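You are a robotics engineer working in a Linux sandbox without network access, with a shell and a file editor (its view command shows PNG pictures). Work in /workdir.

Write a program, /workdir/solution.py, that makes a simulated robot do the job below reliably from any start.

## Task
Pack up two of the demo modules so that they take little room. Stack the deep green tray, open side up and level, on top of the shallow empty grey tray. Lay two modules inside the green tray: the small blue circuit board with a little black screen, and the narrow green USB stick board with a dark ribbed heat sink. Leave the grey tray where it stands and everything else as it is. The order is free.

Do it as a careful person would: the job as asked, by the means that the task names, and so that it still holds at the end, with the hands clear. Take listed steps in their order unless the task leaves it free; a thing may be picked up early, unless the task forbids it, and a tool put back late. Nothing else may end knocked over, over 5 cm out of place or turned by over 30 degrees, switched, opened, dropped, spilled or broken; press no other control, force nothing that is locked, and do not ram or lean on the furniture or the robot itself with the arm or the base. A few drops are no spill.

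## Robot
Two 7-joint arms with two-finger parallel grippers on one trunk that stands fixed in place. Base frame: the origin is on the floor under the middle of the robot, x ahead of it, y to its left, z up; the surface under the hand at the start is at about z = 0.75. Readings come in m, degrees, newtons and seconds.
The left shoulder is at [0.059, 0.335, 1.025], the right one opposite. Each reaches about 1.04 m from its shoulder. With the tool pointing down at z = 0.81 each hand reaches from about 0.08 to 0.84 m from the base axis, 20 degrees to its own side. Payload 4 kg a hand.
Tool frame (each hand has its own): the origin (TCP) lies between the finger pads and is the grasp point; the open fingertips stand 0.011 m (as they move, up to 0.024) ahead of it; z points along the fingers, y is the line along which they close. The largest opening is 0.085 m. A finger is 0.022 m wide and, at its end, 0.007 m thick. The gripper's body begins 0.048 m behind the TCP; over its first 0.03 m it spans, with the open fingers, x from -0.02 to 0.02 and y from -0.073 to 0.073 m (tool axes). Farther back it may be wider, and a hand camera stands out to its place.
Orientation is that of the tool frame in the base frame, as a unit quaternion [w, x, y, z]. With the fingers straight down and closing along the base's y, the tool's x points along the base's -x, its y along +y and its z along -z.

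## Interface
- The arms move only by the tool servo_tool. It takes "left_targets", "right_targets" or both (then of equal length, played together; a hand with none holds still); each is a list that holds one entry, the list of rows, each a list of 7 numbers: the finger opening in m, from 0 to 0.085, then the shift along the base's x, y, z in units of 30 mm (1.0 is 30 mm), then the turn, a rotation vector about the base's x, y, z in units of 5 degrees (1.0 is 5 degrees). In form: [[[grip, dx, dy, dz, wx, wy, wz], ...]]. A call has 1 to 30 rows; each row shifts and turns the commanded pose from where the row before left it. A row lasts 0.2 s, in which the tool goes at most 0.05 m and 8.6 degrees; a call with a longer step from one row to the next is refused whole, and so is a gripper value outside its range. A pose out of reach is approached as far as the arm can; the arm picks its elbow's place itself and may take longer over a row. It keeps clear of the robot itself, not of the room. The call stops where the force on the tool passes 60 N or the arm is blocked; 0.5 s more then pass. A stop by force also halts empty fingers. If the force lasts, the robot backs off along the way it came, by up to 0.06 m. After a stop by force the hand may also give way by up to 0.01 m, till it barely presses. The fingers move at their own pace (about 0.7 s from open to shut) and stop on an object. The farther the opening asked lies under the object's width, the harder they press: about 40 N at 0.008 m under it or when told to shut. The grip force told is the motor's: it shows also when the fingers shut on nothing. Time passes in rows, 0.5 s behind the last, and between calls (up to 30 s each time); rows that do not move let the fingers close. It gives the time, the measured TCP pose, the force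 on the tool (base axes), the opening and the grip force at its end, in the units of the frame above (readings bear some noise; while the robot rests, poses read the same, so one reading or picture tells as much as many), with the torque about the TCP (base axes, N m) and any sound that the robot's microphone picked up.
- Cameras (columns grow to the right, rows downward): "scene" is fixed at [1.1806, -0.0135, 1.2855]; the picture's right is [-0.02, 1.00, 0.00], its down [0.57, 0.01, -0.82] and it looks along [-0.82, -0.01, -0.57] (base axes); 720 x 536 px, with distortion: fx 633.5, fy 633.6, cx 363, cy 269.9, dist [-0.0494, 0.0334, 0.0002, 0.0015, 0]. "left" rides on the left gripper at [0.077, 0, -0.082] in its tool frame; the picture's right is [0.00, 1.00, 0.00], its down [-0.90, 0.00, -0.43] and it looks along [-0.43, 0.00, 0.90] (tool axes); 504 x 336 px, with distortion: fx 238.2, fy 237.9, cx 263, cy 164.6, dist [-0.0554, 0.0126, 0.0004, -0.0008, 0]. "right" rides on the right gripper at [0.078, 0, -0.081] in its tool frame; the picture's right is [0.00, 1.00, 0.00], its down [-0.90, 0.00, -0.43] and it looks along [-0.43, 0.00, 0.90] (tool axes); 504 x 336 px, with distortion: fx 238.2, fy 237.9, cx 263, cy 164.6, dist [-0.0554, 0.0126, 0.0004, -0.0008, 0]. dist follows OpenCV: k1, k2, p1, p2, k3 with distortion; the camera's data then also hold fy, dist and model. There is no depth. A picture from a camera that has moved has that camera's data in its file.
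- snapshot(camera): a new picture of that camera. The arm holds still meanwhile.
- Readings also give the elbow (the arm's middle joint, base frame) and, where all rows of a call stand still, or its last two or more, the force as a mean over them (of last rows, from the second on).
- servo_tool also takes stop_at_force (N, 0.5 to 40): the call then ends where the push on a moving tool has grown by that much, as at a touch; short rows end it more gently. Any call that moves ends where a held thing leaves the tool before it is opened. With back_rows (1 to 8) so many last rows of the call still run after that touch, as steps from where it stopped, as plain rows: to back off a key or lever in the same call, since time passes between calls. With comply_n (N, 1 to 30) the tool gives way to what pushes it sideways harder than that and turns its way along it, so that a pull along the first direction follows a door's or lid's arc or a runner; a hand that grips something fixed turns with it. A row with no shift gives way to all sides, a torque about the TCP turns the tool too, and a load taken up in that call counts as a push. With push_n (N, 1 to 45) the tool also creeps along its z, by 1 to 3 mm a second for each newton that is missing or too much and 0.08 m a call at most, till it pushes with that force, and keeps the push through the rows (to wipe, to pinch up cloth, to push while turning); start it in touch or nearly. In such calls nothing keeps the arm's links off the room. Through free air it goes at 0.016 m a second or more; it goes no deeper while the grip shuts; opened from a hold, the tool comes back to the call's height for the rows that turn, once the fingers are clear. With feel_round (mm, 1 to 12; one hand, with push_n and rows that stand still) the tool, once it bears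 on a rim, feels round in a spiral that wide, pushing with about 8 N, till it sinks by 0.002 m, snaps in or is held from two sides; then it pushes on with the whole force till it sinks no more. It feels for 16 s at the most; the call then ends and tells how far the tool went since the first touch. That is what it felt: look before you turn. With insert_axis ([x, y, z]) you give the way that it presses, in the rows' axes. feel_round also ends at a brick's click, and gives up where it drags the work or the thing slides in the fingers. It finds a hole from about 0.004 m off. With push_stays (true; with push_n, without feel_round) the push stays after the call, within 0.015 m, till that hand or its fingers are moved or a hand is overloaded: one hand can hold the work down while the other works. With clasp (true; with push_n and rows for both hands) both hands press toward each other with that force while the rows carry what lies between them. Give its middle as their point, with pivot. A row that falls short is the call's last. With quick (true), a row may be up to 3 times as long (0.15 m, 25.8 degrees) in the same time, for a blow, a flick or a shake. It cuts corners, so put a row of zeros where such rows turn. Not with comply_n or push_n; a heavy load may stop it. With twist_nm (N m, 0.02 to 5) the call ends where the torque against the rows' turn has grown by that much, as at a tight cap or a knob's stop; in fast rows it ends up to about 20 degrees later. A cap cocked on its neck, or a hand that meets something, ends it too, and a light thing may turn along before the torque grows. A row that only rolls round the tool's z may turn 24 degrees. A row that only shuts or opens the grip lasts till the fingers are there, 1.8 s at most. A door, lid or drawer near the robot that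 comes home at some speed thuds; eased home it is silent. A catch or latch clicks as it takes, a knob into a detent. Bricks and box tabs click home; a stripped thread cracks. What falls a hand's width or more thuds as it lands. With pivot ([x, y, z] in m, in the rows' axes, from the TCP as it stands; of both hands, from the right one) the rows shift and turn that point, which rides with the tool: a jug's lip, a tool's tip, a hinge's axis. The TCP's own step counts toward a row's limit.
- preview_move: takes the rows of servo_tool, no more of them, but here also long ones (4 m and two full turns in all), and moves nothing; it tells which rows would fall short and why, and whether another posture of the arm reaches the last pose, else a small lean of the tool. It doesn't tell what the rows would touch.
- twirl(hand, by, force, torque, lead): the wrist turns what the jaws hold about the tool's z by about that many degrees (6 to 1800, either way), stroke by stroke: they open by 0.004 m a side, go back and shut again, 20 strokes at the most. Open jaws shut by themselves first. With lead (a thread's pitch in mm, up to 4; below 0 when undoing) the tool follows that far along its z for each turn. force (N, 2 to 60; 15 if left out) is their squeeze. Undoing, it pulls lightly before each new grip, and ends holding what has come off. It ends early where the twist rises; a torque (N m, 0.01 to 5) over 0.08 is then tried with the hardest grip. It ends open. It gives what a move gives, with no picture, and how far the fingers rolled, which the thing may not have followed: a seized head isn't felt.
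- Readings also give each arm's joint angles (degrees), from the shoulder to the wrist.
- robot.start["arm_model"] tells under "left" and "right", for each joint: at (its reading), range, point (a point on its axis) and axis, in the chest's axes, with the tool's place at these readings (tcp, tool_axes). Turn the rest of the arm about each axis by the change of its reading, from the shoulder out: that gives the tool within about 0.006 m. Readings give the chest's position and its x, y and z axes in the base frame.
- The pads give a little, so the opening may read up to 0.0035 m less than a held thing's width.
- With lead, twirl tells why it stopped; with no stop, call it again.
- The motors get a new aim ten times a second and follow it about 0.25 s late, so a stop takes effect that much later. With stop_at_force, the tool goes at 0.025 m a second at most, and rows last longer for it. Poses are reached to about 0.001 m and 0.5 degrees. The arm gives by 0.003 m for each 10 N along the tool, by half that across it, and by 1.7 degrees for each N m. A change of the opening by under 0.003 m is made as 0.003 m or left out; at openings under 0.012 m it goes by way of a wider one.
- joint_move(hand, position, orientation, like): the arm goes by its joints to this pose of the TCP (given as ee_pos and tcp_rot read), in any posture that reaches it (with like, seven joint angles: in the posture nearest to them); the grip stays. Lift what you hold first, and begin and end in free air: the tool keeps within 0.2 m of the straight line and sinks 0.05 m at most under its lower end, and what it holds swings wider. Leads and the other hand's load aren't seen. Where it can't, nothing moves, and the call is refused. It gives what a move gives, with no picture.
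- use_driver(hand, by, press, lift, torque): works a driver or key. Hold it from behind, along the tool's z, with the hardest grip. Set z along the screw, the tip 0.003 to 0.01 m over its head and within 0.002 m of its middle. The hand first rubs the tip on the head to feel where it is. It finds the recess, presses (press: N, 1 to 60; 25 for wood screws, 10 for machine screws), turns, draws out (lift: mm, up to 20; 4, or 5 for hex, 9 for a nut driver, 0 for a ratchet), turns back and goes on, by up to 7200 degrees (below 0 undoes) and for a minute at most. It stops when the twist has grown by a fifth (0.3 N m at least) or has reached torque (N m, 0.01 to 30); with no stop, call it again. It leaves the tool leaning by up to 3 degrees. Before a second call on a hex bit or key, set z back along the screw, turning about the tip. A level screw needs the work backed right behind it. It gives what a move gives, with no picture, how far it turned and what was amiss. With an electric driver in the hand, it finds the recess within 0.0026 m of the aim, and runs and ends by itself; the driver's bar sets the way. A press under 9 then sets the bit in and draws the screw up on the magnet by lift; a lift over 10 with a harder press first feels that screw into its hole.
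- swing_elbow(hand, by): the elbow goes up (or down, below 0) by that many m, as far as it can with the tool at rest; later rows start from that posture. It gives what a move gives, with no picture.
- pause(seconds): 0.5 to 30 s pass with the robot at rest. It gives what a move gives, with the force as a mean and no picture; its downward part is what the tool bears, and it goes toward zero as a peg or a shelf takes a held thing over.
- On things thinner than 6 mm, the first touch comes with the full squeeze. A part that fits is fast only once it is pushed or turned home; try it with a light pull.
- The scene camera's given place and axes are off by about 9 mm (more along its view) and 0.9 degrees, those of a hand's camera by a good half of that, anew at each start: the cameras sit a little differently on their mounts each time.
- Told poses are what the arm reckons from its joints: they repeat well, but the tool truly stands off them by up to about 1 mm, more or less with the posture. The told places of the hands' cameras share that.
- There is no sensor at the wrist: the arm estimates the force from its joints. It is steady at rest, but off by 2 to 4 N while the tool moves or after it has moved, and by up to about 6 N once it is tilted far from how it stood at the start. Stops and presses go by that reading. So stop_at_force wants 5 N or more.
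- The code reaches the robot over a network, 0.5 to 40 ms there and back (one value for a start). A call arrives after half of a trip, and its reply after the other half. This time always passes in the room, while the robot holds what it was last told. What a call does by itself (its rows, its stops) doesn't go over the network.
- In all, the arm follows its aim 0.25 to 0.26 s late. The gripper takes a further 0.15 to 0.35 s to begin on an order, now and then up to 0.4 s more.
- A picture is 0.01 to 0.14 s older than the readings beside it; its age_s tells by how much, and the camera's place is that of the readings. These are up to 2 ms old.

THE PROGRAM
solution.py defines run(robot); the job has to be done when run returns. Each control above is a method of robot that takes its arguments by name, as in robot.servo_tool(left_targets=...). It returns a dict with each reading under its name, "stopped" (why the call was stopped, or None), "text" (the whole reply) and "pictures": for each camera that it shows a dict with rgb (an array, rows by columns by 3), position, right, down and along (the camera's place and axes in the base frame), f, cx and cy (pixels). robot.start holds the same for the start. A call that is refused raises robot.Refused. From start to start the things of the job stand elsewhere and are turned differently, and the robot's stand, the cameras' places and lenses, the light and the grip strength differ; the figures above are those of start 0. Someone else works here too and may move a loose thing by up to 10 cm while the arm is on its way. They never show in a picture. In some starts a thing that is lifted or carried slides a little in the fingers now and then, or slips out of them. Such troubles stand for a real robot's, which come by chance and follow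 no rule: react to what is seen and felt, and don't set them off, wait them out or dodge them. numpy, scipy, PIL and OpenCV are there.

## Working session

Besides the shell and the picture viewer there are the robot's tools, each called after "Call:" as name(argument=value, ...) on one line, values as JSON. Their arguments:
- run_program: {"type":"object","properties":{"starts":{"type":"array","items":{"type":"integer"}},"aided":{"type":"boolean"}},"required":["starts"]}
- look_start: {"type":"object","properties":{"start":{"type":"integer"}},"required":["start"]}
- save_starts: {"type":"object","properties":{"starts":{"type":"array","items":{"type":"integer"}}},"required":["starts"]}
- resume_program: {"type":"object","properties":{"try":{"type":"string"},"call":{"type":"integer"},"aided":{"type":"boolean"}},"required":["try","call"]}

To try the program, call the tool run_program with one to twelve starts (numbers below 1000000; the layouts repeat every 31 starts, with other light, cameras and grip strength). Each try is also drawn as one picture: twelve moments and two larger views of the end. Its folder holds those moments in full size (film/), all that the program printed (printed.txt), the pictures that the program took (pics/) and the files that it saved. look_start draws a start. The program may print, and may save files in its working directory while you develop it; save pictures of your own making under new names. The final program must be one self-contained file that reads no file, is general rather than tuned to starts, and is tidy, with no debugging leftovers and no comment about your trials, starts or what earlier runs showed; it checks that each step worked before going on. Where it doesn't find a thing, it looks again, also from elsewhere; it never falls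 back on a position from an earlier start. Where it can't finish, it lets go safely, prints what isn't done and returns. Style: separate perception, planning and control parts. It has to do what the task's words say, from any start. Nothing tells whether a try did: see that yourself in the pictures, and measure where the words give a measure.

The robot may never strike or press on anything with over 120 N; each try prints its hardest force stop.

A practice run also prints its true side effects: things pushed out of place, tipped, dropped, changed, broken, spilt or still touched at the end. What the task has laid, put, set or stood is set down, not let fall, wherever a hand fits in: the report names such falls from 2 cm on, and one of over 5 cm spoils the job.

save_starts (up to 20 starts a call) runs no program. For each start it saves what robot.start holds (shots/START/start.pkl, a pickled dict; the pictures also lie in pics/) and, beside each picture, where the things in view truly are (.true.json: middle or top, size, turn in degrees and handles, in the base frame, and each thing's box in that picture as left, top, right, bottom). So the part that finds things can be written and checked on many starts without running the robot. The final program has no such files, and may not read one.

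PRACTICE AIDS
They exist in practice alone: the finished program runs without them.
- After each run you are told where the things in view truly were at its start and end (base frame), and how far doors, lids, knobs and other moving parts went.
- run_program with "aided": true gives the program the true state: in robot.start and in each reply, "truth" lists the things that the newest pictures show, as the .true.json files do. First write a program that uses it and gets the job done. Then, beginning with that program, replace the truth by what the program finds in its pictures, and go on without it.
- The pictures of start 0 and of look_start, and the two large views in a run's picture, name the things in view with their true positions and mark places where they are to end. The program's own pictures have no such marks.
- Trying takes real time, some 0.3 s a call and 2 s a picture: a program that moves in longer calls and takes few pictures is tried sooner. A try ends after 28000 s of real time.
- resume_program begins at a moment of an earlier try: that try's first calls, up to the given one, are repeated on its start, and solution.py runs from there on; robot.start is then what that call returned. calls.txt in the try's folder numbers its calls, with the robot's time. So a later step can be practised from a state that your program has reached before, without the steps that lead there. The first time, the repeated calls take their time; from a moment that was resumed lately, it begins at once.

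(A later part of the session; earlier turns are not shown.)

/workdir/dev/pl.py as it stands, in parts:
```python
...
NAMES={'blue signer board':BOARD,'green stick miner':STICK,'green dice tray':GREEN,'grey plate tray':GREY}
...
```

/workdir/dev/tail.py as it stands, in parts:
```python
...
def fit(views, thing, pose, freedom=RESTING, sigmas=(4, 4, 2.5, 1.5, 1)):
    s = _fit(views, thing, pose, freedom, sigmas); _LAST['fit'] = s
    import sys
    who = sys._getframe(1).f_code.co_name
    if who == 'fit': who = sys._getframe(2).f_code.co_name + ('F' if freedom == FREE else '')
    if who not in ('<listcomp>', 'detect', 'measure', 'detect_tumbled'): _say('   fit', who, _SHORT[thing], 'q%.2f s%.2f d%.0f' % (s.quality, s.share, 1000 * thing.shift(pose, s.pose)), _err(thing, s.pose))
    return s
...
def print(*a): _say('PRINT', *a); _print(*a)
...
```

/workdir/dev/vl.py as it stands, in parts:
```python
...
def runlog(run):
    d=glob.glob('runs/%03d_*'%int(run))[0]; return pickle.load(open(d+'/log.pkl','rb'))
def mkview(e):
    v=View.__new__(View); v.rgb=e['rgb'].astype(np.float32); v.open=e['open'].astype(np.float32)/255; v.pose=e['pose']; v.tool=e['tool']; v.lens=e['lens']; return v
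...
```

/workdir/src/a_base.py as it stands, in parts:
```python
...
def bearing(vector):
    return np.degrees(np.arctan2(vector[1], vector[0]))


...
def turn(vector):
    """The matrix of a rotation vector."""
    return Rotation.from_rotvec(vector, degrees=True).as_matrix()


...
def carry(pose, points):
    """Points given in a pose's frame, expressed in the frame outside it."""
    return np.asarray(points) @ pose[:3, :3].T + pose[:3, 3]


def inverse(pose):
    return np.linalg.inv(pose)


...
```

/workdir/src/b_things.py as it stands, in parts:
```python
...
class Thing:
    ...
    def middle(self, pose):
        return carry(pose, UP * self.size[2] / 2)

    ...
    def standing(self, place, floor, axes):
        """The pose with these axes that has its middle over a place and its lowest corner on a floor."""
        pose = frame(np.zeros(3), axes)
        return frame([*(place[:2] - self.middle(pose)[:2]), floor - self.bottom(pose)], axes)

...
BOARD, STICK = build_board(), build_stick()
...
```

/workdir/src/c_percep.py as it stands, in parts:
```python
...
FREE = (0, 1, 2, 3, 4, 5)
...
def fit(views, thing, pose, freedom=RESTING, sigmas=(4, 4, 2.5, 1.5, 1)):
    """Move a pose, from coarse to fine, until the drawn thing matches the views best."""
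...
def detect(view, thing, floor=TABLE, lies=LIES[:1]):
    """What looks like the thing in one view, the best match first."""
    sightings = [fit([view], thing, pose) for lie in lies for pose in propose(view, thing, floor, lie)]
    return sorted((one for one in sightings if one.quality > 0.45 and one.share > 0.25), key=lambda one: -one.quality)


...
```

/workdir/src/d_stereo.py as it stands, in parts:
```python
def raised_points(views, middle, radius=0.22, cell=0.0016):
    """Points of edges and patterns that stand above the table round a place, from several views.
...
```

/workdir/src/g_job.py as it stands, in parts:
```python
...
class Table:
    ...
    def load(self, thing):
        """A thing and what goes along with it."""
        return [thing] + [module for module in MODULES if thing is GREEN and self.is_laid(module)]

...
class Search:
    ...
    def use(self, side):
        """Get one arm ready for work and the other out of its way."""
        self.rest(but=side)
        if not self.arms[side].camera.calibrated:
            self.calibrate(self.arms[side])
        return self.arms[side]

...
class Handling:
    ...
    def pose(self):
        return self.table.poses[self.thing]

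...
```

View /workdir/runs/012_start21/film.png

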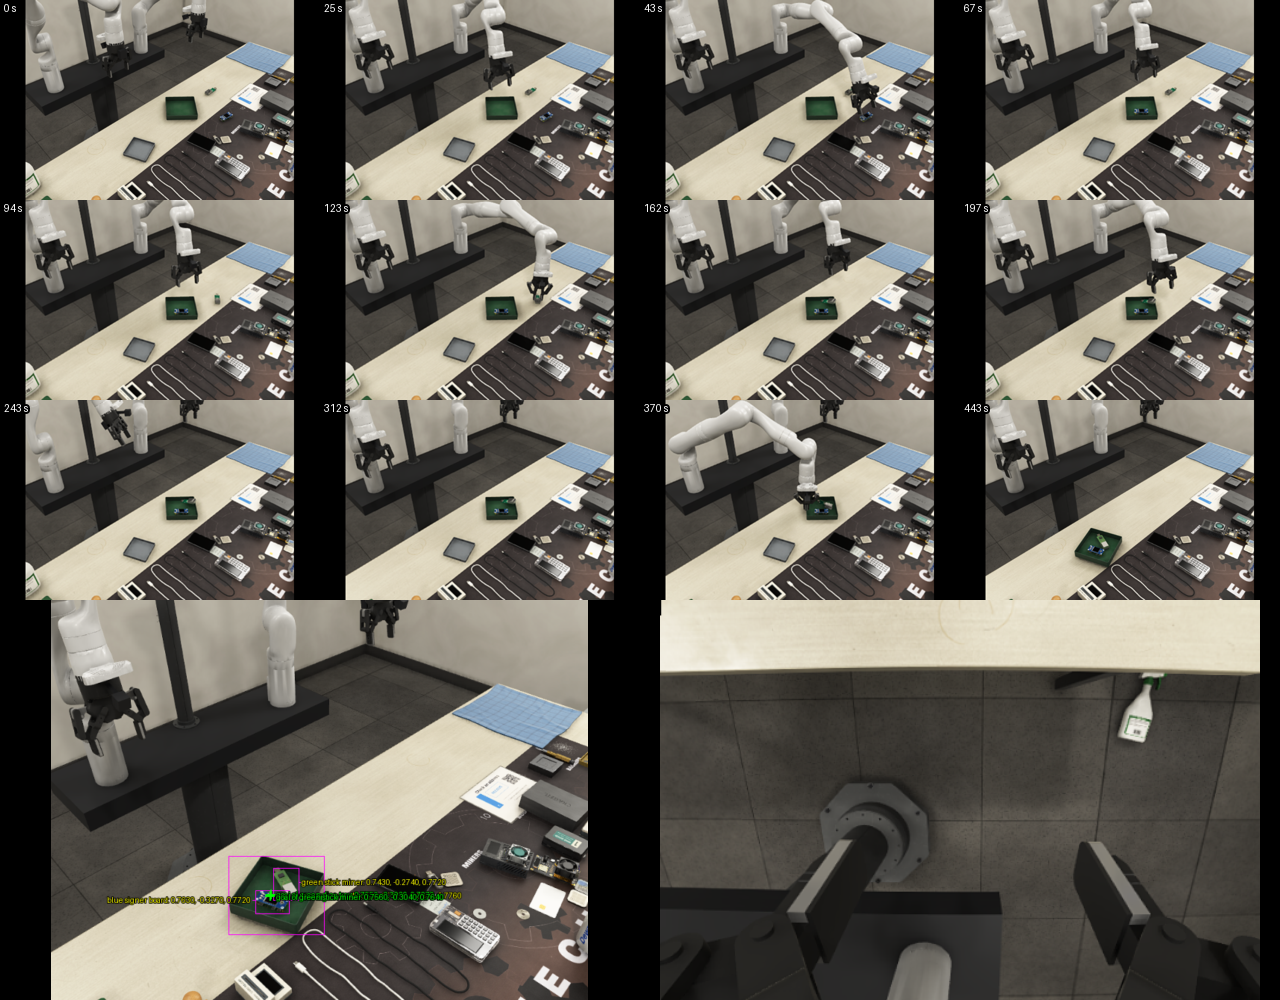

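```bash
cd /workdir; cat runs/012_start3/log.txt | cut -c1-150; cat runs/012_start16/log.txt | cut -c1-150
```

```text
  2  11.6  inspect green (629 -2 764)
  4  15.7  calibrate 2 True (2 -1 7) 
  6  18.7    measure 1 green q0.97 s1.00 (613 6 761) y78 l1 E(1 0 -3)-1 T0
 16  25.0    measure 6 green q0.97 s1.00 (613 6 761) y78 l1 E(1 0 -3)-1 T0
 16  25.0    measure 6 board q0.92 s0.94 (760 22 758) y84 l0 E(0 -2 -1)-0 T0
 16  25.0    measure 6 stick q0.81 s0.76 (623 209 758) y89 l0 E(4 1 0)-1 T90
 16  25.0 TRANSFER board
 16  25.0  inspect board (760 22 758)
 18  32.1    measure 1 board q0.96 s0.96 (761 24 758) y83 l0 E(1 0 -1)-1 T0
 28  39.5    measure 6 board q0.95 s0.97 (761 24 758) y83 l0 E(1 -0 -1)-1 T0
 28  39.5  grip right (760 18 779) h78 t25 w29 o49 sk-5 gap20 
 31  45.0    fit confirm board q0.95 s0.95 d1 (760 24 758) y84 l0 E(0 -0 -1)-0 T0
 33  46.4    fit confirm board q0.95 s0.94 d1 (761 23 758) y84 l0 E(1 -1 -1)-0 T0
 35  49.4   lowered -1.4 F[-0.3, -1.5, 0.1] 
 36  49.4    fit confirm board q0.95 s0.93 d1 (761 23 758) y84 l0 E(1 -1 -1)-0 T0
 38  51.5   fingers 19 -> 28.3 
 39  51.5    fit close board q0.93 s0.87 d2 (762 23 758) y77 l0 E(1 -0 -1)-1 T1
 39  51.5  route 3 level 34 to (640 15 778) h80 t25 
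 41  53.4    fit bring board q0.94 s0.87 d1 (762 23 792) y77 l0 E(1 -1 -0)-1 T1
 41  53.4    fit bringF board q0.95 s0.86 d3 (762 24 793) y77 l3 E(1 -0 1)-1 T1
 41  53.4    fit bring green q0.93 s0.30 d3 (611 7 761) y77 l1 E(-1 1 -3)-2 T0
 41  53.4  route 3 level 34 to (640 15 778) h80 t25 
 43  57.4    fit bring board q0.93 s0.86 d0 (643 20 792) y78 l0 E(1 -1 -1)-1 T1
 43  57.4    fit bringF board q0.94 s0.86 d3 (643 21 793) y78 l2 E(1 -0 0)-1 T1
 43  57.4    fit bring green q0.96 s0.40 d1 (612 5 761) y78 l1 E(0 -1 -3)-1 T0
 46  61.6    reply stopped in row 4 (right hand): the force on the tool changed by as much as was asked; the commanded pose now lies on the row's line
 46  61.6   lowered 6.2 F[2.2, -2.0, 0.8] 
 49  64.3   fingers 40 -> 40.4 
 50  66.1  inspect green (613 6 761)
 52  68.2    measure 1 green q0.97 s0.90 (613 6 761) y78 l1 E(1 -0 -3)-1 T0
 62  74.1    measure 6 green q0.97 s0.90 (613 6 761) y78 l1 E(1 -0 -3)-1 T0
 62  74.1    measure 6 board q0.94 s0.97 (643 21 757) y79 l0 E(1 -0 -3)-1 T0
 62  74.1    measure 6 stick q0.80 s0.77 (623 208 758) y89 l0 E(4 0 0)-1 T90
 62  74.1    measure 6 stick q0.80 s0.77 (623 208 758) y89 l0 E(4 0 0)-1 T90
 62  74.1 TRANSFER stick
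 62  74.1  inspect stick (623 208 758)
 65  84.5  calibrate 2 True (-1 -8 9) 
 67  86.3    measure 1 stick q0.96 s0.82 (620 211 758) y90 l0 E(1 3 0)0 T90
 77  92.2    measure 6 stick q0.95 s0.85 (620 211 758) y90 l0 E(1 3 0)0 T90
 77  92.2  grip left (620 192 777) h270 t0 w26 o44 sk0 gap20 
 80  98.2    fit confirm stick q0.75 s0.80 d2 (619 209 758) y90 l0 E(0 1 0)-0 T90
 82  99.6    fit confirm stick q0.67 s0.78 d1 (619 208 758) y90 l0 E(0 -0 0)-0 T90
 84 102.6   lowered 0.4 F[1.1, -1.0, -0.8] 
 85 102.6    fit confirm stick q0.57 s0.76 d1 (619 208 758) y91 l0 E(-0 0 0)1 T90
 87 105.3   fingers 16 -> 24.8 
 88 105.3    fit close stick q0.58 s0.66 d4 (620 208 758) y94 l0 E(1 0 -1)4 T90
 88 105.3  route 2 level 37 to (586 -18 776) h253 t-0 
 90 109.6    fit bring stick q0.70 s0.68 d6 (618 209 795) y90 l0 E(-0 1 0)-0 T90
 90 109.6    fit bringF stick q0.75 s0.67 d10 (618 215 791) y90 l3 E(-0 7 -4)-0 T90
 90 109.6    fit bring green q0.00 s0.00 d0 (613 6 761) y78 l1 E(1 -0 -3)-1 T0
 90 109.6  route 2 level 37 to (583 -19 776) h-102 t-0 
 92 115.8    fit bring stick q0.67 s0.68 d1 (585 1 795) y78 l0 E(-0 1 -1)0 T90
 92 115.8    fit bringF stick q0.37 s0.68 d19 (585 -0 801) y75 l18 E(-0 -0 5)-3 T90
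 92 115.8    fit bring green q0.94 s0.54 d6 (614 8 761) y80 l1 E(2 2 -3)1 T0
 95 120.1    reply stopped in row 4 (left hand): the force on the tool changed by as much as was asked; the commanded pose now lies on the row's line,
 95 120.1   lowered 7.9 F[0.9, -0.5, 0.2] 
 98 122.7   fingers 37 -> 36.7 
 99 124.5  inspect green (614 8 761)
101 127.2    measure 1 green q0.96 s0.77 (612 7 764) y79 l0 E(-0 1 0)-0 T0
111 133.0    measure 6 green q0.96 s0.77 (612 7 764) y79 l0 E(-0 1 0)-0 T0
111 133.0    measure 6 board q0.96 s0.97 (642 22 760) y80 l0 E(-0 1 0)0 T0
111 133.0    measure 6 stick q0.95 s0.85 (588 4 760) y79 l0 E(1 1 0)-1 T90
111 133.0 TRANSFER green
111 133.0  inspect grey (512 -228 756)
114 144.5    measure 1 grey q0.91 s1.00 (499 -217 756) y60 l0 E(2 1 0)0 T0
114 144.5    measure 1 grey q0.91 s1.00 (499 -217 756) y60 l0 E(2 1 0)0 T0
124 151.0    measure 6 grey q0.90 s1.00 (499 -218 756) y60 l0 E(2 0 0)0 T0
124 151.0  grip right (540 21 781) h79 t0 w3 o25 sk0 gap12 
127 157.2    fit confirm green q0.93 s0.66 d6 (609 3 764) y78 l0 E(-3 -3 0)-1 T0
129 158.5    fit confirm green q0.89 s0.53 d3 (612 3 764) y78 l0 E(-0 -3 0)-1 T0
131 162.2   lowered -0.2 F[0.5, 0.7, -0.5] 
132 162.2    fit confirm green q0.83 s0.32 d2 (613 2 764) y78 l0 E(1 -4 0)-1 T0
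134 164.3   fingers 0 -> 1.9 
135 164.3    fit close green q0.82 s0.32 d1 (613 2 764) y78 l0 E(2 -3 0)0 T0
135 164.3  route 2 level 32 to (434 -179 793) h60 t-0 
137 165.7    fit bring green q0.84 s0.33 d2 (613 2 796) y78 l0 E(2 -3 1)-0 T1
137 165.7    fit bringF green q0.84 s0.35 d9 (613 2 794) y78 l3 E(2 -3 -1)-0 T1
137 165.7    fit bring grey q0.00 s0.00 d0 (499 -218 756) y60 l0 E(2 0 0)0 T0
137 165.7  route 2 level 32 to (434 -180 793) h60 t-0 
138 168.4    reply stopped in row 11 (right hand): the held thing left the tool; the commanded pose is now the measured one ['stopped in row 11 (right
140 169.9   fingers 0 -> 0.0 
142 171.7   fingers 22 -> 22.1 
143 173.0 PRINT Setback: the green tray slipped out of the fingers.
143 173.0  inspect green (540 -137 796)
145 175.2    measure 1 green q0.83 s0.77 (562 -89 764) y70 l0 E(1 0 0)-1 T0
145 175.2    measure 1 green q0.83 s0.77 (562 -89 764) y70 l0 E(1 0 0)-1 T0
157 182.8    measure 6 green q0.94 s0.77 (562 -89 761) y71 l1 E(1 0 -3)-0 T0
157 182.8    measure 6 board q0.94 s0.97 (595 -79 757) y72 l0 E(1 0 -3)-0 T0
157 182.8    measure 6 stick q0.94 s0.85 (556 -63 757) y74 l0 E(2 0 -3)-1 T90
157 182.8 TRANSFER green
157 182.8  inspect grey (499 -218 756)
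159 188.3    measure 1 grey q0.88 s1.00 (498 -218 756) y60 l0 E(1 0 0)0 T0
169 194.2    measure 6 grey q0.89 s1.00 (498 -218 756) y60 l0 E(1 0 0)0 T0
169 194.2  grip right (493 -64 779) h71 t0 w3 o25 sk0 gap12 
172 200.3    fit confirm green q0.97 s0.63 d4 (561 -92 761) y71 l1 E(0 -3 -3)-0 T0
174 201.5    fit confirm green q0.97 s0.50 d1 (562 -92 761) y71 l1 E(1 -3 -3)-0 T0
176 205.2   lowered 0.3 F[0.5, -0.4, 0.3] 
177 205.2    fit confirm green q0.95 s0.29 d1 (562 -93 761) y70 l1 E(1 -4 -3)-1 T0
179 207.3   fingers 0 -> 1.9 
180 207.3    fit close green q0.95 s0.29 d2 (563 -94 761) y70 l1 E(0 -4 -3)-1 T0
180 207.3  route 2 level 32 to (433 -180 796) h61 t-1 
182 208.8    fit bring green q0.95 s0.29 d2 (563 -93 798) y69 l1 E(-0 -3 -3)-2 T1
182 208.8    fit bringF green q0.94 s0.28 d12 (564 -94 803) y70 l5 E(1 -4 2)-1 T1
182 208.8    fit bring grey q0.00 s0.00 d0 (498 -218 756) y60 l0 E(1 0 0)0 T0
182 208.8  route 2 level 32 to (433 -181 796) h61 t-1 
184 211.8    fit bring green q0.96 s0.28 d1 (499 -218 797) y60 l1 E(0 -3 -2)-2 T1
184 211.8    fit bringF green q0.95 s0.28 d13 (500 -218 802) y60 l6 E(1 -3 3)-2 T1
184 211.8    fit bring grey q0.00 s0.00 d0 (498 -218 756) y60 l0 E(1 0 0)0 T0
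187 215.5   lowered 0.4 F[0.0, -0.6, -1.6] 
190 218.3   fingers 22 -> 22.1 
191 219.8  inspect green (498 -218 775)
193 222.0    measure 1 green q0.94 s0.77 (498 -214 776) y60 l0 E(1 1 0)-1 T0
203 228.0    measure 6 green q0.96 s0.76 (498 -214 772) y60 l1 E(1 1 -4)-1 T0
203 228.0    measure 6 board q0.93 s0.97 (533 -210 768) y62 l0 E(2 -0 -4)-1 T0
203 228.0    measure 6 stick q0.94 s0.84 (496 -187 768) y64 l0 E(2 1 -4)-1 T90
204 233.7 PRINT Done: both modules lie in the green tray, which stands on the grey tray.
204 233.7 END pics 80
  2  11.6  inspect green (589 -55 764)
  4  15.7  calibrate 2 True (-4 -2 2) 
  6  18.7    measure 1 green q0.97 s1.00 (586 -58 761) y30 l1 E(-2 0 -3)0 T0
 16  24.9    measure 6 green q0.96 s1.00 (586 -58 764) y30 l0 E(-2 0 0)0 T0
 16  24.9    measure 6 stick q0.79 s0.77 (618 157 758) y89 l0 E(-1 -1 0)-1 T90
 16  24.9 TRANSFER board
 16  24.9  inspect board (932 188 758)
 19  41.8  calibrate 2 True (-5 3 14) 
 21  44.6    measure 1 board q0.96 s0.97 (927 178 758) y-63 l0 E(3 -1 -1)-0 T0
 31  51.3    measure 6 board q0.94 s0.97 (927 177 758) y-63 l0 E(3 -2 -1)-0 T0
 31  51.3  grip left (923 175 777) h27 t45 w66 o85 sk0 gap13 
 34  57.8    fit confirm board q0.95 s0.96 d1 (926 178 758) y-64 l0 E(2 -1 -1)-1 T0
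 36  59.9    fit confirm board q0.94 s0.95 d0 (926 178 758) y-63 l0 E(2 -1 -1)-0 T0
 38  62.9   lowered 0.3 F[-3.2, 2.2, -0.3] 
 39  62.9    fit confirm board q0.94 s0.94 d0 (926 178 758) y-64 l0 E(2 -1 -1)-1 T0
 41  64.8   fingers 56 -> 65.5 
 42  64.8    fit close board q0.91 s0.90 d2 (927 177 758) y-63 l0 E(2 0 -1)-0 T0
 42  64.8  route 2 level 37 to (604 -46 779) h390 t45 
 44  68.4    fit bring board q0.90 s0.90 d0 (927 177 795) y-63 l0 E(3 -1 0)-0 T0
 44  68.4    fit bringF board q0.91 s0.90 d6 (926 178 796) y-63 l8 E(2 -0 1)-0 T0
 44  68.4    fit bring green q0.00 s0.00 d0 (586 -58 764) y30 l0 E(-2 0 0)0 T0
 44  68.4  route 2 level 37 to (604 -46 779) h390 t45 
 46  76.2    fit bring board q0.92 s0.90 d1 (608 -45 795) y-60 l0 E(2 0 -1)-1 T0
 46  76.2    fit bringF board q0.92 s0.90 d4 (608 -44 795) y-60 l6 E(2 1 -1)-1 T0
 46  76.2    fit bring green q0.97 s0.22 d3 (589 -58 764) y30 l0 E(1 -0 0)-0 T0
 49  80.2   lowered 3.0 F[-2.7, 1.9, 5.3] 
 52  82.9   fingers 77 -> 77.7 
 53  84.7  inspect green (586 -58 764)
 55  87.4    measure 1 green q0.96 s0.90 (590 -60 764) y30 l0 E(2 -2 0)0 T0
 65  93.3    measure 6 green q0.96 s0.90 (590 -60 764) y30 l0 E(2 -2 0)0 T0
 65  93.3    measure 6 board q0.96 s0.97 (609 -46 760) y-60 l0 E(3 -1 0)-1 T0
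 65  93.3    measure 6 stick q0.76 s0.73 (621 153 758) y90 l0 E(2 -5 0)-0 T90
 65  93.3 TRANSFER stick
 65  93.3  inspect stick (621 153 758)
 67  99.7    measure 1 stick q0.96 s0.83 (622 158 758) y90 l0 E(3 -0 0)-0 T90
 77 105.5    measure 6 stick q0.94 s0.85 (622 158 758) y90 l0 E(3 -0 0)-0 T90
 77 105.5  grip left (622 139 777) h270 t0 w26 o44 sk0 gap20 [7s]
 80 118.0    fit confirm stick q0.74 s0.81 d3 (621 155 758) y90 l0 E(2 -3 0)-0 T90
 82 119.4    fit confirm stick q0.71 s0.79 d0 (621 156 758) y90 l0 E(2 -2 0)-0 T90
 84 122.3   lowered -0.3 F[-2.8, 1.8, 3.8] 
 85 122.3    fit confirm stick q0.62 s0.77 d0 (620 156 758) y90 l0 E(1 -2 0)-0 T90
 87 124.3   fingers 16 -> 24.8 
 88 124.3    fit close stick q0.64 s0.66 d1 (621 156 758) y89 l0 E(1 -2 -1)-1 T90
 88 124.3  route 2 level 37 to (571 -81 779) h-60 t0 [4s]
 90 129.8    fit bring stick q0.70 s0.66 d1 (622 157 796) y89 l0 E(1 -1 1)-1 T90
 90 129.8    fit bringF stick q0.77 s0.67 d10 (621 163 791) y90 l3 E(0 5 -4)-0 T90
 90 129.8    fit bring green q0.00 s0.00 d0 (590 -60 764) y30 l0 E(2 -2 0)0 T0
 90 129.8  route 2 level 37 to (572 -82 779) h-59 t0 [4s]
 92 137.7    fit bring stick q0.79 s0.66 d5 (561 -67 796) y117 l0 E(1 -3 1)-4 T90
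 92 137.7    fit bringF stick q0.80 s0.70 d11 (561 -66 795) y116 l16 E(1 -2 0)-5 T90
 92 137.7    fit bring green q0.95 s0.58 d4 (587 -59 764) y31 l0 E(-1 -1 0)1 T0
 95 142.4    reply stopped in row 4 (left hand): the force on the tool changed by as much as was asked; the commanded pose now lies on the row's line,
 95 142.4   lowered 3.9 F[-2.1, 0.1, 2.7] 
 98 145.2   fingers 37 -> 36.7 
 99 146.9  inspect green (590 -60 764)
101 148.6    measure 1 green q0.96 s0.77 (590 -60 764) y30 l0 E(2 -2 0)0 T0
111 154.4    measure 6 green q0.96 s0.77 (589 -60 764) y30 l0 E(1 -2 0)0 T0
111 154.4    measure 6 board q0.96 s0.97 (609 -46 760) y-60 l0 E(3 -1 0)-1 T0
111 154.4    measure 6 stick q0.95 s0.86 (556 -66 760) y123 l0 E(2 -1 0)-1 T90
111 154.4 TRANSFER green
111 154.4  inspect grey (659 -307 756)
114 166.3    measure 1 grey q0.91 s1.00 (658 -308 756) y72 l0 E(-1 1 0)0 T0
124 172.4    measure 6 grey q0.91 s1.00 (658 -308 756) y72 l0 E(-1 1 0)0 T0
124 172.4  grip right (626 -123 781) h30 t0 w3 o25 sk0 gap17 
127 177.9    fit confirm green q0.95 s0.69 d3 (587 -59 764) y30 l0 E(-1 -1 0)0 T0
129 179.2    fit confirm green q0.96 s0.64 d1 (587 -58 764) y30 l0 E(-1 -0 0)0 T0
131 182.8   lowered 0.6 F[0.7, -0.1, 1.3] 
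132 182.8    fit confirm green q0.96 s0.41 d2 (586 -58 764) y30 l0 E(-2 0 0)0 T0
134 184.8   fingers 0 -> 2.1 
135 184.8    fit close green q0.95 s0.41 d1 (585 -58 764) y30 l0 E(-3 0 0)-1 T0
135 184.8  route 2 level 32 to (636 -380 793) h342 t0 
137 186.1    fit bring green q0.95 s0.40 d0 (585 -58 796) y31 l0 E(-3 0 2)-0 T1
137 186.1    fit bringF green q0.96 s0.44 d31 (584 -58 781) y30 l10 E(-4 -0 -13)-1 T1
137 186.1    fit bring grey q0.91 s0.51 d4 (658 -305 756) y73 l0 E(-1 4 0)1 T0
137 186.1  route 2 level 32 to (639 -381 821) h343 t-2 
139 191.1    fit bring green q0.93 s0.47 d2 (658 -309 808) y-18 l10 E(-3 3 -14)-1 T2
139 191.1    fit bringF green q0.93 s0.40 d54 (659 -310 835) y-16 l9 E(-2 2 13)1 T2
139 191.1    fit bring grey q0.00 s0.00 d0 (658 -308 756) y72 l0 E(-1 1 0)0 T0
142 194.8   lowered 1.1 F[0.7, 0.0, -0.7] 
145 197.6   fingers 22 -> 22.1 
146 198.9  inspect green (658 -309 788)
148 200.6    measure 1 green q0.96 s0.74 (658 -311 776) y-17 l0 E(-2 0 0)0 T0
158 206.4    measure 6 green q0.97 s0.76 (658 -311 772) y-17 l1 E(-2 0 -4)0 T0
158 206.4    measure 6 board q0.96 s0.97 (681 -315 768) y-106 l0 E(-0 -0 -4)-0 T0
158 206.4    measure 6 stick q0.96 s0.85 (631 -289 769) y76 l0 E(-1 2 -3)-1 T90
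159 212.3 PRINT Done: both modules lie in the green tray, which stands on the grey tray.
159 212.3 END pics 62
```

```bash
cd /workdir; cat dev/vl.py dev/pl.py dev/v_fit.py; python3 dev/vl.py 012_start21 3 1.0 123p 181p 285 285p 287p 210p
```

```text
# usage: vl.py run cols scale n1 n2 ...   (views at call numbers; 'c' = clutter map)
exec(open('dev/pl.py').read())
SH={'board':BOARD,'stick':STICK,'green':GREEN,'grey':GREY}
def runlog(run):
    d=glob.glob('runs/%03d_*'%int(run))[0]; return pickle.load(open(d+'/log.pkl','rb'))
def mkview(e):
    v=View.__new__(View); v.rgb=e['rgb'].astype(np.float32); v.open=e['open'].astype(np.float32)/255; v.pose=e['pose']; v.tool=e['tool']; v.lens=e['lens']; return v
def clutter_map(P,poses,size=(1008,672)):
    im=np.zeros((700,1050,3),np.uint8)
    px=lambda p: np.stack([(0.5-p[...,1])*1050,(1.1-p[...,0])*1050],-1).astype(int)
    for p in P[np.argsort(P[:,2])]:
        c=cv2.applyColorMap(np.uint8([[np.clip((p[2]-TABLE)/0.07*255,0,255)]]),cv2.COLORMAP_JET)[0,0].tolist(); cv2.circle(im,tuple(px(p).tolist()),1,c,-1)
    for k,p in poses.items(): cv2.polylines(im,[cv2.convexHull(px(SH[k].outline(p)).astype(np.int32))],True,(255,255,255),1)
    return cv2.resize(im,size,interpolation=cv2.INTER_AREA)
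if __name__=='__main__':
    L=runlog(sys.argv[1]); cols=int(sys.argv[2]); sc=float(sys.argv[3]); ims=[]
    for n in sys.argv[4:]:
        if n=='c': ims.append(clutter_map(L['clutter'],L['views'][-1]['poses'],(int(504*sc),int(336*sc)))); continue
        plain=n.endswith('p'); e=min(L['views'],key=lambda e:abs(e['n']-int(n.rstrip('p'))))
        im=draw(mkview(e),[] if plain else [(SH[k],p,(0,0,255)) for k,p in e['poses'].items()],sc,not plain); cv2.putText(im,str(e['n']),(5,18),0,0.6,(0,255,255),2); ims.append(im)
    pm(ims,'dev/m1.png',cols)
import os,sys,pickle,glob,time
sys.path.insert(0,'dev'); from pm import pm
for _f in sorted(glob.glob('src/[a-g]*.py')): exec(compile(open(_f).read(),_f,'exec'))
NAMES={'blue signer board':BOARD,'green stick miner':STICK,'green dice tray':GREEN,'grey plate tray':GREY}
def true_poses(truth):
    out={}
    for t in truth:
        if t['name'] in NAMES and 'centre' in t:
            th=NAMES[t['name']]
            out[th]=frame([*t['centre'][:2],t['foot_top_z'][0]],turn(UP*(t['yaw']+(90 if th is STICK else 0))))
    return out
def load(f):
    log=pickle.load(open(f,'rb')); M={'scene':np.eye(4)}; G={}
    for cam in ('left','right','scene'):
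        es=[e for e in log if e['cam']==cam]; G[cam]=white_balance(es[0]['pic']['rgb'])
        if cam!='scene': M[cam]=find_mount_error([View(e['pic'],G[cam]) for e in es if e['read'][cam+'_opening']>0.084])
    for e in log:
        c=e['cam']; e['cal']=M[c] is not None and c!='scene'
        e['view']=View(e['pic'],G[c],M[c] if M[c] is not None else np.eye(4),None if c=='scene' else e['read'][c+'_opening'])
    return log
def err(th,p,q):
    return (p[:3,3]-q[:3,3])*1000, wrap(bearing(p[:3,0])-bearing(q[:3,0]),90 if th.is_tray else 360)
def draw(view,items,scale=2,mask=True):
    im=view.rgb.clip(0,255).astype(np.uint8)[...,::-1].copy()
    if mask: im[view.open<0.5]=im[view.open<0.5]//2+np.array([60,0,60],np.uint8)
    im=cv2.resize(im,None,fx=scale,fy=scale,interpolation=cv2.INTER_CUBIC)
    for th,pose,col in items:
        uv=(view.project(carry(pose,corners(th.hull)))+.5)*scale
        for i in range(8):
            for b in (1,2,4):
                if i&b: cv2.line(im,tuple(uv[i].astype(int).tolist()),tuple(uv[i^b].astype(int).tolist()),col,1)
    return im
exec(open('dev/vl.py').read().split("if __name__")[0])
def show(v,th,pose,size=290,text=''):
    p=Patch(v,th,pose,1)
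    pl=(v.project(carry(pose,p.points))-p.origin)/p.step; ij=np.round(pl).astype(int)
    im=p.image.copy(); ex=p.image.copy()
    ex[ij[:,1],ij[:,0]]=np.exp(p.expected@np.linalg.inv(TINT))-20
    def f(a):
        k=size/max(a.shape[:2]); a=cv2.resize((255*(a.clip(0,255)/255)**0.8).astype(np.uint8)[...,::-1],None,fx=k,fy=k,interpolation=cv2.INTER_CUBIC); o=np.zeros((size,size,3),np.uint8); o[:a.shape[0],:a.shape[1]]=a[:size,:size]; return o
    o=np.vstack([f(im),f(ex)]); cv2.putText(o,text,(2,14),0,0.5,(0,0,255),1); return oTraceback (most recent call last):
  File "/workdir/dev/vl.py", line 16, in <module>
    L=runlog(sys.argv[1]); cols=int(sys.argv[2]); sc=float(sys.argv[3]); ims=[]
  File "/workdir/dev/vl.py", line 5, in runlog
    d=glob.glob('runs/%03d_*'%int(run))[0]; return pickle.load(open(d+'/log.pkl','rb'))
                              ~~~^^^^^
ValueError: invalid literal for int() with base 10: '012_start21'
```

```bash
cd /workdir; python3 - <<'E'
import re
s=open('dev/vl.py').read()
s=s.replace("""d=glob.glob('runs/%03d_*'%int(run))[0];""","""a=str(run).split('_'); d=glob.glob('runs/%03d_start%s'%(int(a[0]),a[1] if len(a)>1 else '*'))[0];""")
open('dev/vl.py','w').write(s)
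E
ls runs; python3 dev/vl.py 12_21 3 0.9 123p 171p 285 285p 287p 212p
cat > /tmp/a.py <<'E'
exec(open('dev/vl.py').read().split("if __name__")[0])
L=runlog('12_21')
for e in L['views']:
    if 200<e['n']<250:
        b=[t for t in e['truth'] or [] if 'spray' in t['name']]
        print(e['n'],e['side'],e['tool'][:3,3].round(2),[(t.get('centre'),t.get('tilt')) for t in b])
import json
for s in range(31):
    T={}
    for f in glob.glob('shots/%d/pics/*.true.json'%s):
        d=json.load(open(f)); d=d if isinstance(d,list) else d.get('things',d)
        for t in d: T[t['name']]=t
    print(s,[(n[:8],np.round(t['centre'][:2],2).tolist(),round(t['foot_top_z'][1],2)) for n,t in T.items() if 'foot_top_z' in t and t['foot_top_z'][1]>0.812])
E
python3 /tmp/a.py
```

```text
003_start16
004_start16
005_start3
006_start3
007_start31
007_start32
007_start33
007_start40
007_start47
007_start48
007_start52
007_start56
007_start59
007_start61
008_start3
009_start0
010_start0
011_start0
012_start16
012_start21
012_start3
201 left [0.43 0.59 1.07] [([0.61, -0.725, 0.885], 0)]
204 right [ 0.68 -0.19  0.87] []
206 right [ 0.43 -0.08  1.07] []
208 right [ 0.51 -0.34  1.07] []
210 right [ 0.43 -0.59  1.07] [([0.61, -0.688, 0.975], None), ([0.61, -0.725, 0.885], 0)]
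212 right [ 0.75 -0.68  0.9 ] [([0.729, -0.889, 0.558], 140), ([0.814, -0.898, 0.511], None)]
214 right [ 0.77 -0.66  0.9 ] []
216 right [ 0.74 -0.63  0.9 ] []
218 right [ 0.68 -0.65  0.9 ] []
220 right [ 0.69 -0.71  0.9 ] []
222 right [ 0.75 -0.71  0.9 ] []
224 right [ 0.73 -0.75  0.89] []
226 right [ 0.75 -0.73  0.9 ] []
228 right [ 0.72 -0.69  0.89] []
230 right [ 0.67 -0.71  0.9 ] []
232 right [ 0.67 -0.77  0.9 ] []
234 right [ 0.72 -0.78  0.9 ] []
237 left [ 0.57 -0.02  1.07] []
239 left [0.68 0.34 1.07] []
241 left [0.57 0.69 1.07] []
244 right [0.57 0.02 1.07] []
246 right [ 0.68 -0.34  1.07] []
248 right [ 0.57 -0.69  1.08] []
0 []
1 []
2 [('rubber s', [0.81, -0.58], 0.83), ('spray bo', [0.56, -0.72], 1.02)]
3 []
4 []
5 []
6 []
7 []
8 []
9 []
10 []
11 []
12 []
13 []
14 []
15 []
16 []
17 []
18 []
19 []
20 []
21 []
22 []
23 []
24 []
25 []
26 []
27 []
28 []
29 []
30 []
```

View /workdir/dev/m1.png

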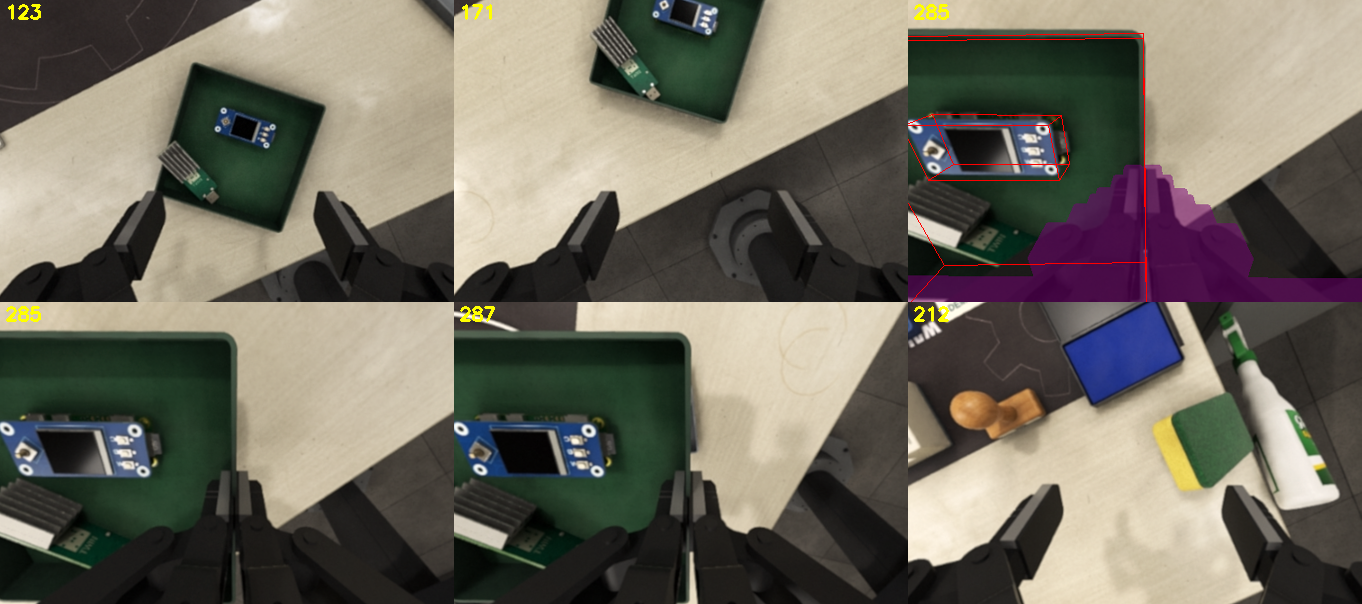

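```bash
cd /workdir; cat > /tmp/a.py <<'E'
exec(open('dev/vl.py').read().split("if __name__")[0])
L=runlog('12_21')
for n in (123,171,181):
    e=min(L['views'],key=lambda e:abs(e['n']-n))
    print(e['n'],[t for t in e['truth'] if 'stick' in t['name']])
import json
P={k:[] for k in NAMES}
for s in range(31):
    T={}
    for f in glob.glob('shots/%d/pics/*.true.json'%s):
        d=json.load(open(f)); d=d if isinstance(d,list) else d.get('things',d)
        for t in d: T[t['name']]=t
    for k in NAMES:
        if k in T: P[k].append(T[k]['centre'][:2])
for k,v in P.items(): print(k,len(v),np.min(v,0),np.max(v,0))
E
python3 /tmp/a.py
```

```text
123 [{'name': 'green stick miner', 'centre': [0.699, 0.08, 0.773], 'size': [0.026, 0.017, 0.086], 'yaw': 105.0, 'tilt': 71, 'foot_top_z': [0.748, 0.798]}]
171 [{'name': 'green stick miner', 'centre': [0.699, 0.08, 0.773], 'size': [0.026, 0.017, 0.086], 'yaw': 105.0, 'tilt': 71, 'foot_top_z': [0.748, 0.798]}]
181 [{'name': 'green stick miner', 'centre': [0.699, 0.08, 0.773], 'size': [0.026, 0.017, 0.086], 'yaw': 105.0, 'tilt': 71, 'foot_top_z': [0.748, 0.798]}]Traceback (most recent call last):
  File "/tmp/a.py", line 14, in <module>
    if k in T: P[k].append(T[k]['centre'][:2])
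                           ~~~~^^^^^^^^^^
KeyError: 'centre'
```

```bash
cd /workdir; cat > /tmp/a.py <<'E'
exec(open('dev/vl.py').read().split("if __name__")[0])
L=runlog('12_21')
def rep(th,s): return 'q%.2f s%.2f'%(s.quality,s.share),(th.middle(s.pose)*1000).round(),'yaw%.0f pitch%.0f roll%.0f'%(bearing(s.pose[:3,0]),np.degrees(np.arcsin(s.pose[2,0])),np.degrees(np.arctan2(s.pose[2,1],s.pose[2,2])))
for a,b in ((123,133),(171,181),(250,260)):
    V=[mkview(e) for e in L['views'] if a<=e['n']<=b]
    t=time.time(); D=detect(V[0],STICK,0.752); print(len(V),[rep(STICK,d) for d in D],time.time()-t)
    for d in D[:1]:
        for pitch in (0,-15,15):
            t=time.time()
            ax=d.pose[:3,:3]@turn([0,pitch,0])
            p=STICK.standing(STICK.middle(d.pose),0.752,ax)
            s=fit(V,STICK,p,FREE); print(pitch,rep(STICK,s),'%.1f'%(time.time()-t))
            s=fit(V,STICK,s.pose,FREE); print('  again',rep(STICK,s))
        print('rest',rep(STICK,fit(V,STICK,d.pose)))
E
python3 /tmp/a.py
cat > /tmp/b.py <<'E'
exec(open('dev/pl.py').read())
import json
P={k:[] for k in NAMES}
for s in range(31):
    T={}
    for f in glob.glob('shots/%d/pics/*.true.json'%s):
        d=json.load(open(f)); d=d if isinstance(d,list) else d.get('things',d)
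        for t in d:
            if 'centre' in t: T[t['name']]=t
    for k in NAMES:
        if k in T: P[k].append(T[k]['centre'][:2])
for k,v in P.items(): print(k,len(v),np.min(v,0),np.max(v,0))
E
python3 /tmp/b.py
```

```text
6 [('q0.88 s0.80', array([701.,  84., 760.]), 'yaw-165 pitch0 roll0')] 0.505134105682373
0 ('q0.66 s0.83', array([703.,  79., 785.]), 'yaw-165 pitch19 roll-5') 0.4
  again ('q0.59 s0.82', array([703.,  78., 793.]), 'yaw-168 pitch21 roll3')
-15 ('q0.59 s0.82', array([703.,  78., 792.]), 'yaw-167 pitch22 roll3') 0.4
  again ('q0.58 s0.83', array([702.,  79., 793.]), 'yaw-169 pitch20 roll3')
15 ('q0.68 s0.84', array([703.,  79., 784.]), 'yaw-163 pitch18 roll-10') 0.4
  again ('q0.60 s0.83', array([703.,  78., 792.]), 'yaw-167 pitch22 roll3')
rest ('q0.84 s0.84', array([702.,  84., 760.]), 'yaw-164 pitch0 roll0')
6 [('q0.86 s0.84', array([703.,  81., 760.]), 'yaw-168 pitch0 roll0')] 0.4745981693267822
0 ('q0.88 s0.86', array([700.,  80., 770.]), 'yaw-169 pitch-18 roll-14') 0.4
  again ('q0.88 s0.85', array([700.,  80., 769.]), 'yaw-168 pitch-17 roll-19')
-15 ('q0.88 s0.85', array([700.,  80., 769.]), 'yaw-168 pitch-19 roll-19') 0.4
  again ('q0.88 s0.84', array([700.,  80., 769.]), 'yaw-168 pitch-18 roll-19')
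15 ('q0.88 s0.85', array([700.,  80., 769.]), 'yaw-168 pitch-18 roll-18') 0.4
  again ('q0.88 s0.85', array([700.,  80., 769.]), 'yaw-168 pitch-18 roll-18')
rest ('q0.85 s0.85', array([703.,  82., 760.]), 'yaw-168 pitch0 roll0')
6 [('q0.86 s0.81', array([698.,  83., 760.]), 'yaw-168 pitch0 roll0')] 0.47780704498291016
0 ('q0.71 s0.84', array([700.,  80., 782.]), 'yaw-166 pitch17 roll-7') 0.4
  again ('q0.65 s0.84', array([700.,  79., 788.]), 'yaw-168 pitch19 roll-3')
-15 ('q0.66 s0.84', array([700.,  80., 787.]), 'yaw-168 pitch19 roll-2') 0.4
  again ('q0.65 s0.83', array([700.,  79., 788.]), 'yaw-168 pitch19 roll-3')
15 ('q0.74 s0.84', array([700.,  80., 781.]), 'yaw-163 pitch15 roll-15') 0.4
  again ('q0.66 s0.84', array([700.,  79., 787.]), 'yaw-167 pitch19 roll-3')
rest ('q0.84 s0.84', array([699.,  84., 760.]), 'yaw-166 pitch0 roll0')
blue signer board 31 [ 0.722 -0.095] [0.973 0.663]
green stick miner 31 [0.397 0.158] [0.719 0.62 ]
green dice tray 31 [ 0.506 -0.145] [0.746 0.316]
grey plate tray 31 [ 0.497 -0.46 ] [0.827 0.139]
```

```bash
cd /workdir; cat > /tmp/a.py <<'E'
exec(open('dev/vl.py').read().split("if __name__")[0])
import matplotlib; matplotlib.use('Agg'); import matplotlib.pyplot as plt
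L=runlog('12_21')
fig,ax=plt.subplots(3,4,figsize=(16,9))
for k,(a,b) in enumerate(((123,133),(171,181),(250,260),(92,102))):
    V=[mkview(e) for e in L['views'] if a<=e['n']<=b]
    d=detect(V[0],STICK,0.752)[0]
    P=raised_points(V,STICK.middle(d.pose))
    l=carry(inverse(d.pose),P)*1000
    m=(np.abs(l[:,0])<60)&(np.abs(l[:,1])<25)
    ax[0,k].scatter(l[m,0],l[m,1],c=l[m,2],s=8,cmap='jet',vmin=0,vmax=50); ax[0,k].axis('equal')
    m&=np.abs(l[:,1])<14
    ax[1,k].scatter(l[m,0],l[m,2],c=l[m,1],s=8,cmap='jet'); ax[1,k].set_ylim(0,55)
    ax[2,k].scatter(l[m,1],l[m,2],c=l[m,0],s=8,cmap='jet'); ax[2,k].set_ylim(0,55)
plt.tight_layout(); plt.savefig('dev/m1.png',dpi=70)
E
python3 /tmp/a.py
```

```text
Traceback (most recent call last):
  File "/tmp/a.py", line 2, in <module>
    import matplotlib; matplotlib.use('Agg'); import matplotlib.pyplot as plt
    ^^^^^^^^^^^^^^^^^
ModuleNotFoundError: No module named 'matplotlib'
```

```bash
cd /workdir; cat > /tmp/a.py <<'E'
exec(open('dev/vl.py').read().split("if __name__")[0])
L=runlog('12_21')
def sc(x,y,c,y0):
    im=np.zeros((200,400,3),np.uint8)
    for g in range(-60,61,10): cv2.line(im,(int(200+3.2*g),0),(int(200+3.2*g),200),(50,50,50)); cv2.line(im,(0,int(y0-3.2*g)),(400,int(y0-3.2*g)),(50,50,50) if g else (140,140,140))
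    for a,b,d in zip(x,y,c): cv2.circle(im,(int(200+3.2*a),int(y0-3.2*b)),2,cv2.applyColorMap(np.uint8([[np.clip(d,0,1)*255]]),cv2.COLORMAP_JET)[0,0].tolist(),-1)
    return im
ims=[]
for k,(a,b) in enumerate(((123,133),(171,181),(250,260),(92,102))):
    V=[mkview(e) for e in L['views'] if a<=e['n']<=b]
    d=detect(V[0],STICK,0.752)[0]
    P=raised_points(V,STICK.middle(d.pose))
    l=carry(inverse(d.pose),P)*1000
    m=(np.abs(l[:,0])<60)&(np.abs(l[:,1])<25)
    ims.append(sc(l[m,0],l[m,1],l[m,2]/50,100))
    m&=np.abs(l[:,1])<14
    ims.append(sc(l[m,0],l[m,2],l[m,1]/28+.5,190)); ims.append(sc(l[m,1],l[m,2],l[m,0]/86+.5,190))
pm(ims,'dev/m1.png',3)
E
python3 /tmp/a.py
```

```text
(no output)
```

View /workdir/dev/m1.png

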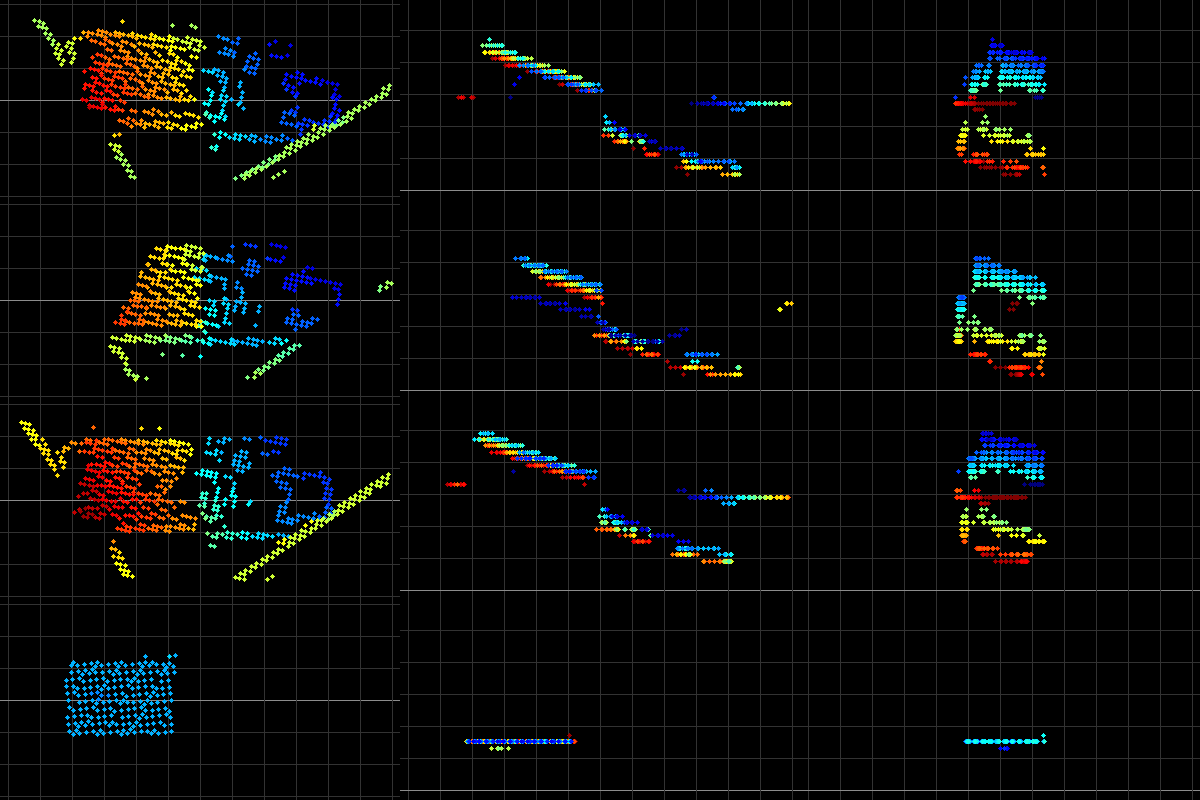

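```bash
cd /workdir; cat > /tmp/b.py <<'E'
exec(open('dev/pl.py').read())
import json
def add(T,d):
    for t in d or []:
        if 'centre' in t: T.setdefault(t['name'],t)
S={}
for s in range(31):
    T=S[s]={}
    for f in glob.glob('shots/%d/pics/*.true.json'%s):
        d=json.load(open(f)); add(T,d if isinstance(d,list) else d.get('things',d))
for f in glob.glob('data/c*.pkl'):
    s=int(''.join(c for c in f if c.isdigit()))%31
    try:
        for e in pickle.load(open(f,'rb')): add(S[s],e.get('truth') or e['read'].get('truth'))
    except Exception as x: print(f,x)
for f in glob.glob('runs/*/log.pkl'):
    s=int(f.split('start')[1].split('/')[0])%31
    L=pickle.load(open(f,'rb'))
    if isinstance(L,dict):
        for e in L['views']: add(S[s],e['truth'])
for s,T in S.items():
    g=np.array(T['green dice tray']['centre'][:2])
    print(s,g,[round(float(np.linalg.norm(T[k]['centre'][:2]-g)),2) for k in NAMES if k!='green dice tray'],[(n[:8],np.round(t['centre'][:2],2).tolist(),round(float(np.linalg.norm(t['centre'][:2]-g)),2),round(t['foot_top_z'][1],2)) for n,t in T.items() if 'foot_top_z' in t and t['foot_top_z'][1]>0.812])
E
python3 /tmp/b.py
```

```text
0 [0.593 0.003] [0.2, 0.16, 0.16] []
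1 [ 0.642 -0.027] [0.23, 0.19, 0.33] []
2 [ 0.571 -0.083] [0.32, 0.35, 0.24] [('rubber s', [0.81, -0.58], 0.55, 0.83), ('spray bo', [0.56, -0.72], 0.64, 1.02)]
3 [0.612 0.006] [0.15, 0.2, 0.25] [('rubber s', [0.76, -0.63], 0.65, 0.83), ('spray bo', [0.51, -0.78], 0.79, 1.02)]
4 [0.585 0.   ] [0.27, 0.18, 0.32] []
5 [0.568 0.023] [0.34, 0.26, 0.24] []
6 [0.657 0.086] [0.21, 0.18, 0.31] []
7 [0.603 0.024] [0.2, 0.18, 0.17] []
8 [0.557 0.036] [0.35, 0.25, 0.3] []
9 [ 0.689 -0.037] [0.21, 0.2, 0.42] [('rubber s', [0.86, -0.68], 0.67, 0.83), ('spray bo', [0.61, -0.82], 0.79, 1.02)]
10 [ 0.587 -0.093] [0.35, 0.3, 0.27] []
11 [0.643 0.049] [0.25, 0.21, 0.3] []
12 [0.655 0.082] [0.21, 0.18, 0.2] []
13 [ 0.689 -0.015] [0.23, 0.17, 0.25] []
14 [ 0.621 -0.078] [0.2, 0.24, 0.25] []
15 [ 0.506 -0.044] [0.31, 0.23, 0.3] []
16 [ 0.588 -0.058] [0.41, 0.22, 0.26] [('rubber s', [0.76, -0.68], 0.65, 0.83)]
17 [0.575 0.047] [0.39, 0.19, 0.22] []
18 [0.59  0.017] [0.23, 0.24, 0.23] []
19 [ 0.604 -0.135] [0.25, 0.3, 0.2] []
20 [0.63  0.028] [0.17, 0.18, 0.33] []
21 [0.704 0.021] [0.23, 0.24, 0.33] [('rubber s', [0.86, -0.58], 0.62, 0.83), ('spray bo', [0.61, -0.72], 0.75, 1.02)]
22 [ 0.606 -0.145] [0.4, 0.36, 0.19] []
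23 [ 0.58  -0.009] [0.21, 0.22, 0.4] []
24 [ 0.591 -0.067] [0.28, 0.29, 0.28] []
25 [ 0.625 -0.003] [0.27, 0.22, 0.29] []
26 [ 0.746 -0.072] [0.15, 0.23, 0.33] []
27 [ 0.715 -0.133] [0.34, 0.29, 0.29] []
28 [0.717 0.04 ] [0.32, 0.17, 0.3] []
29 [0.552 0.03 ] [0.3, 0.17, 0.21] []
30 [0.578 0.316] [0.38, 0.35, 0.31] [('rubber s', [1.09, 0.13], 0.54, 0.83)]
```

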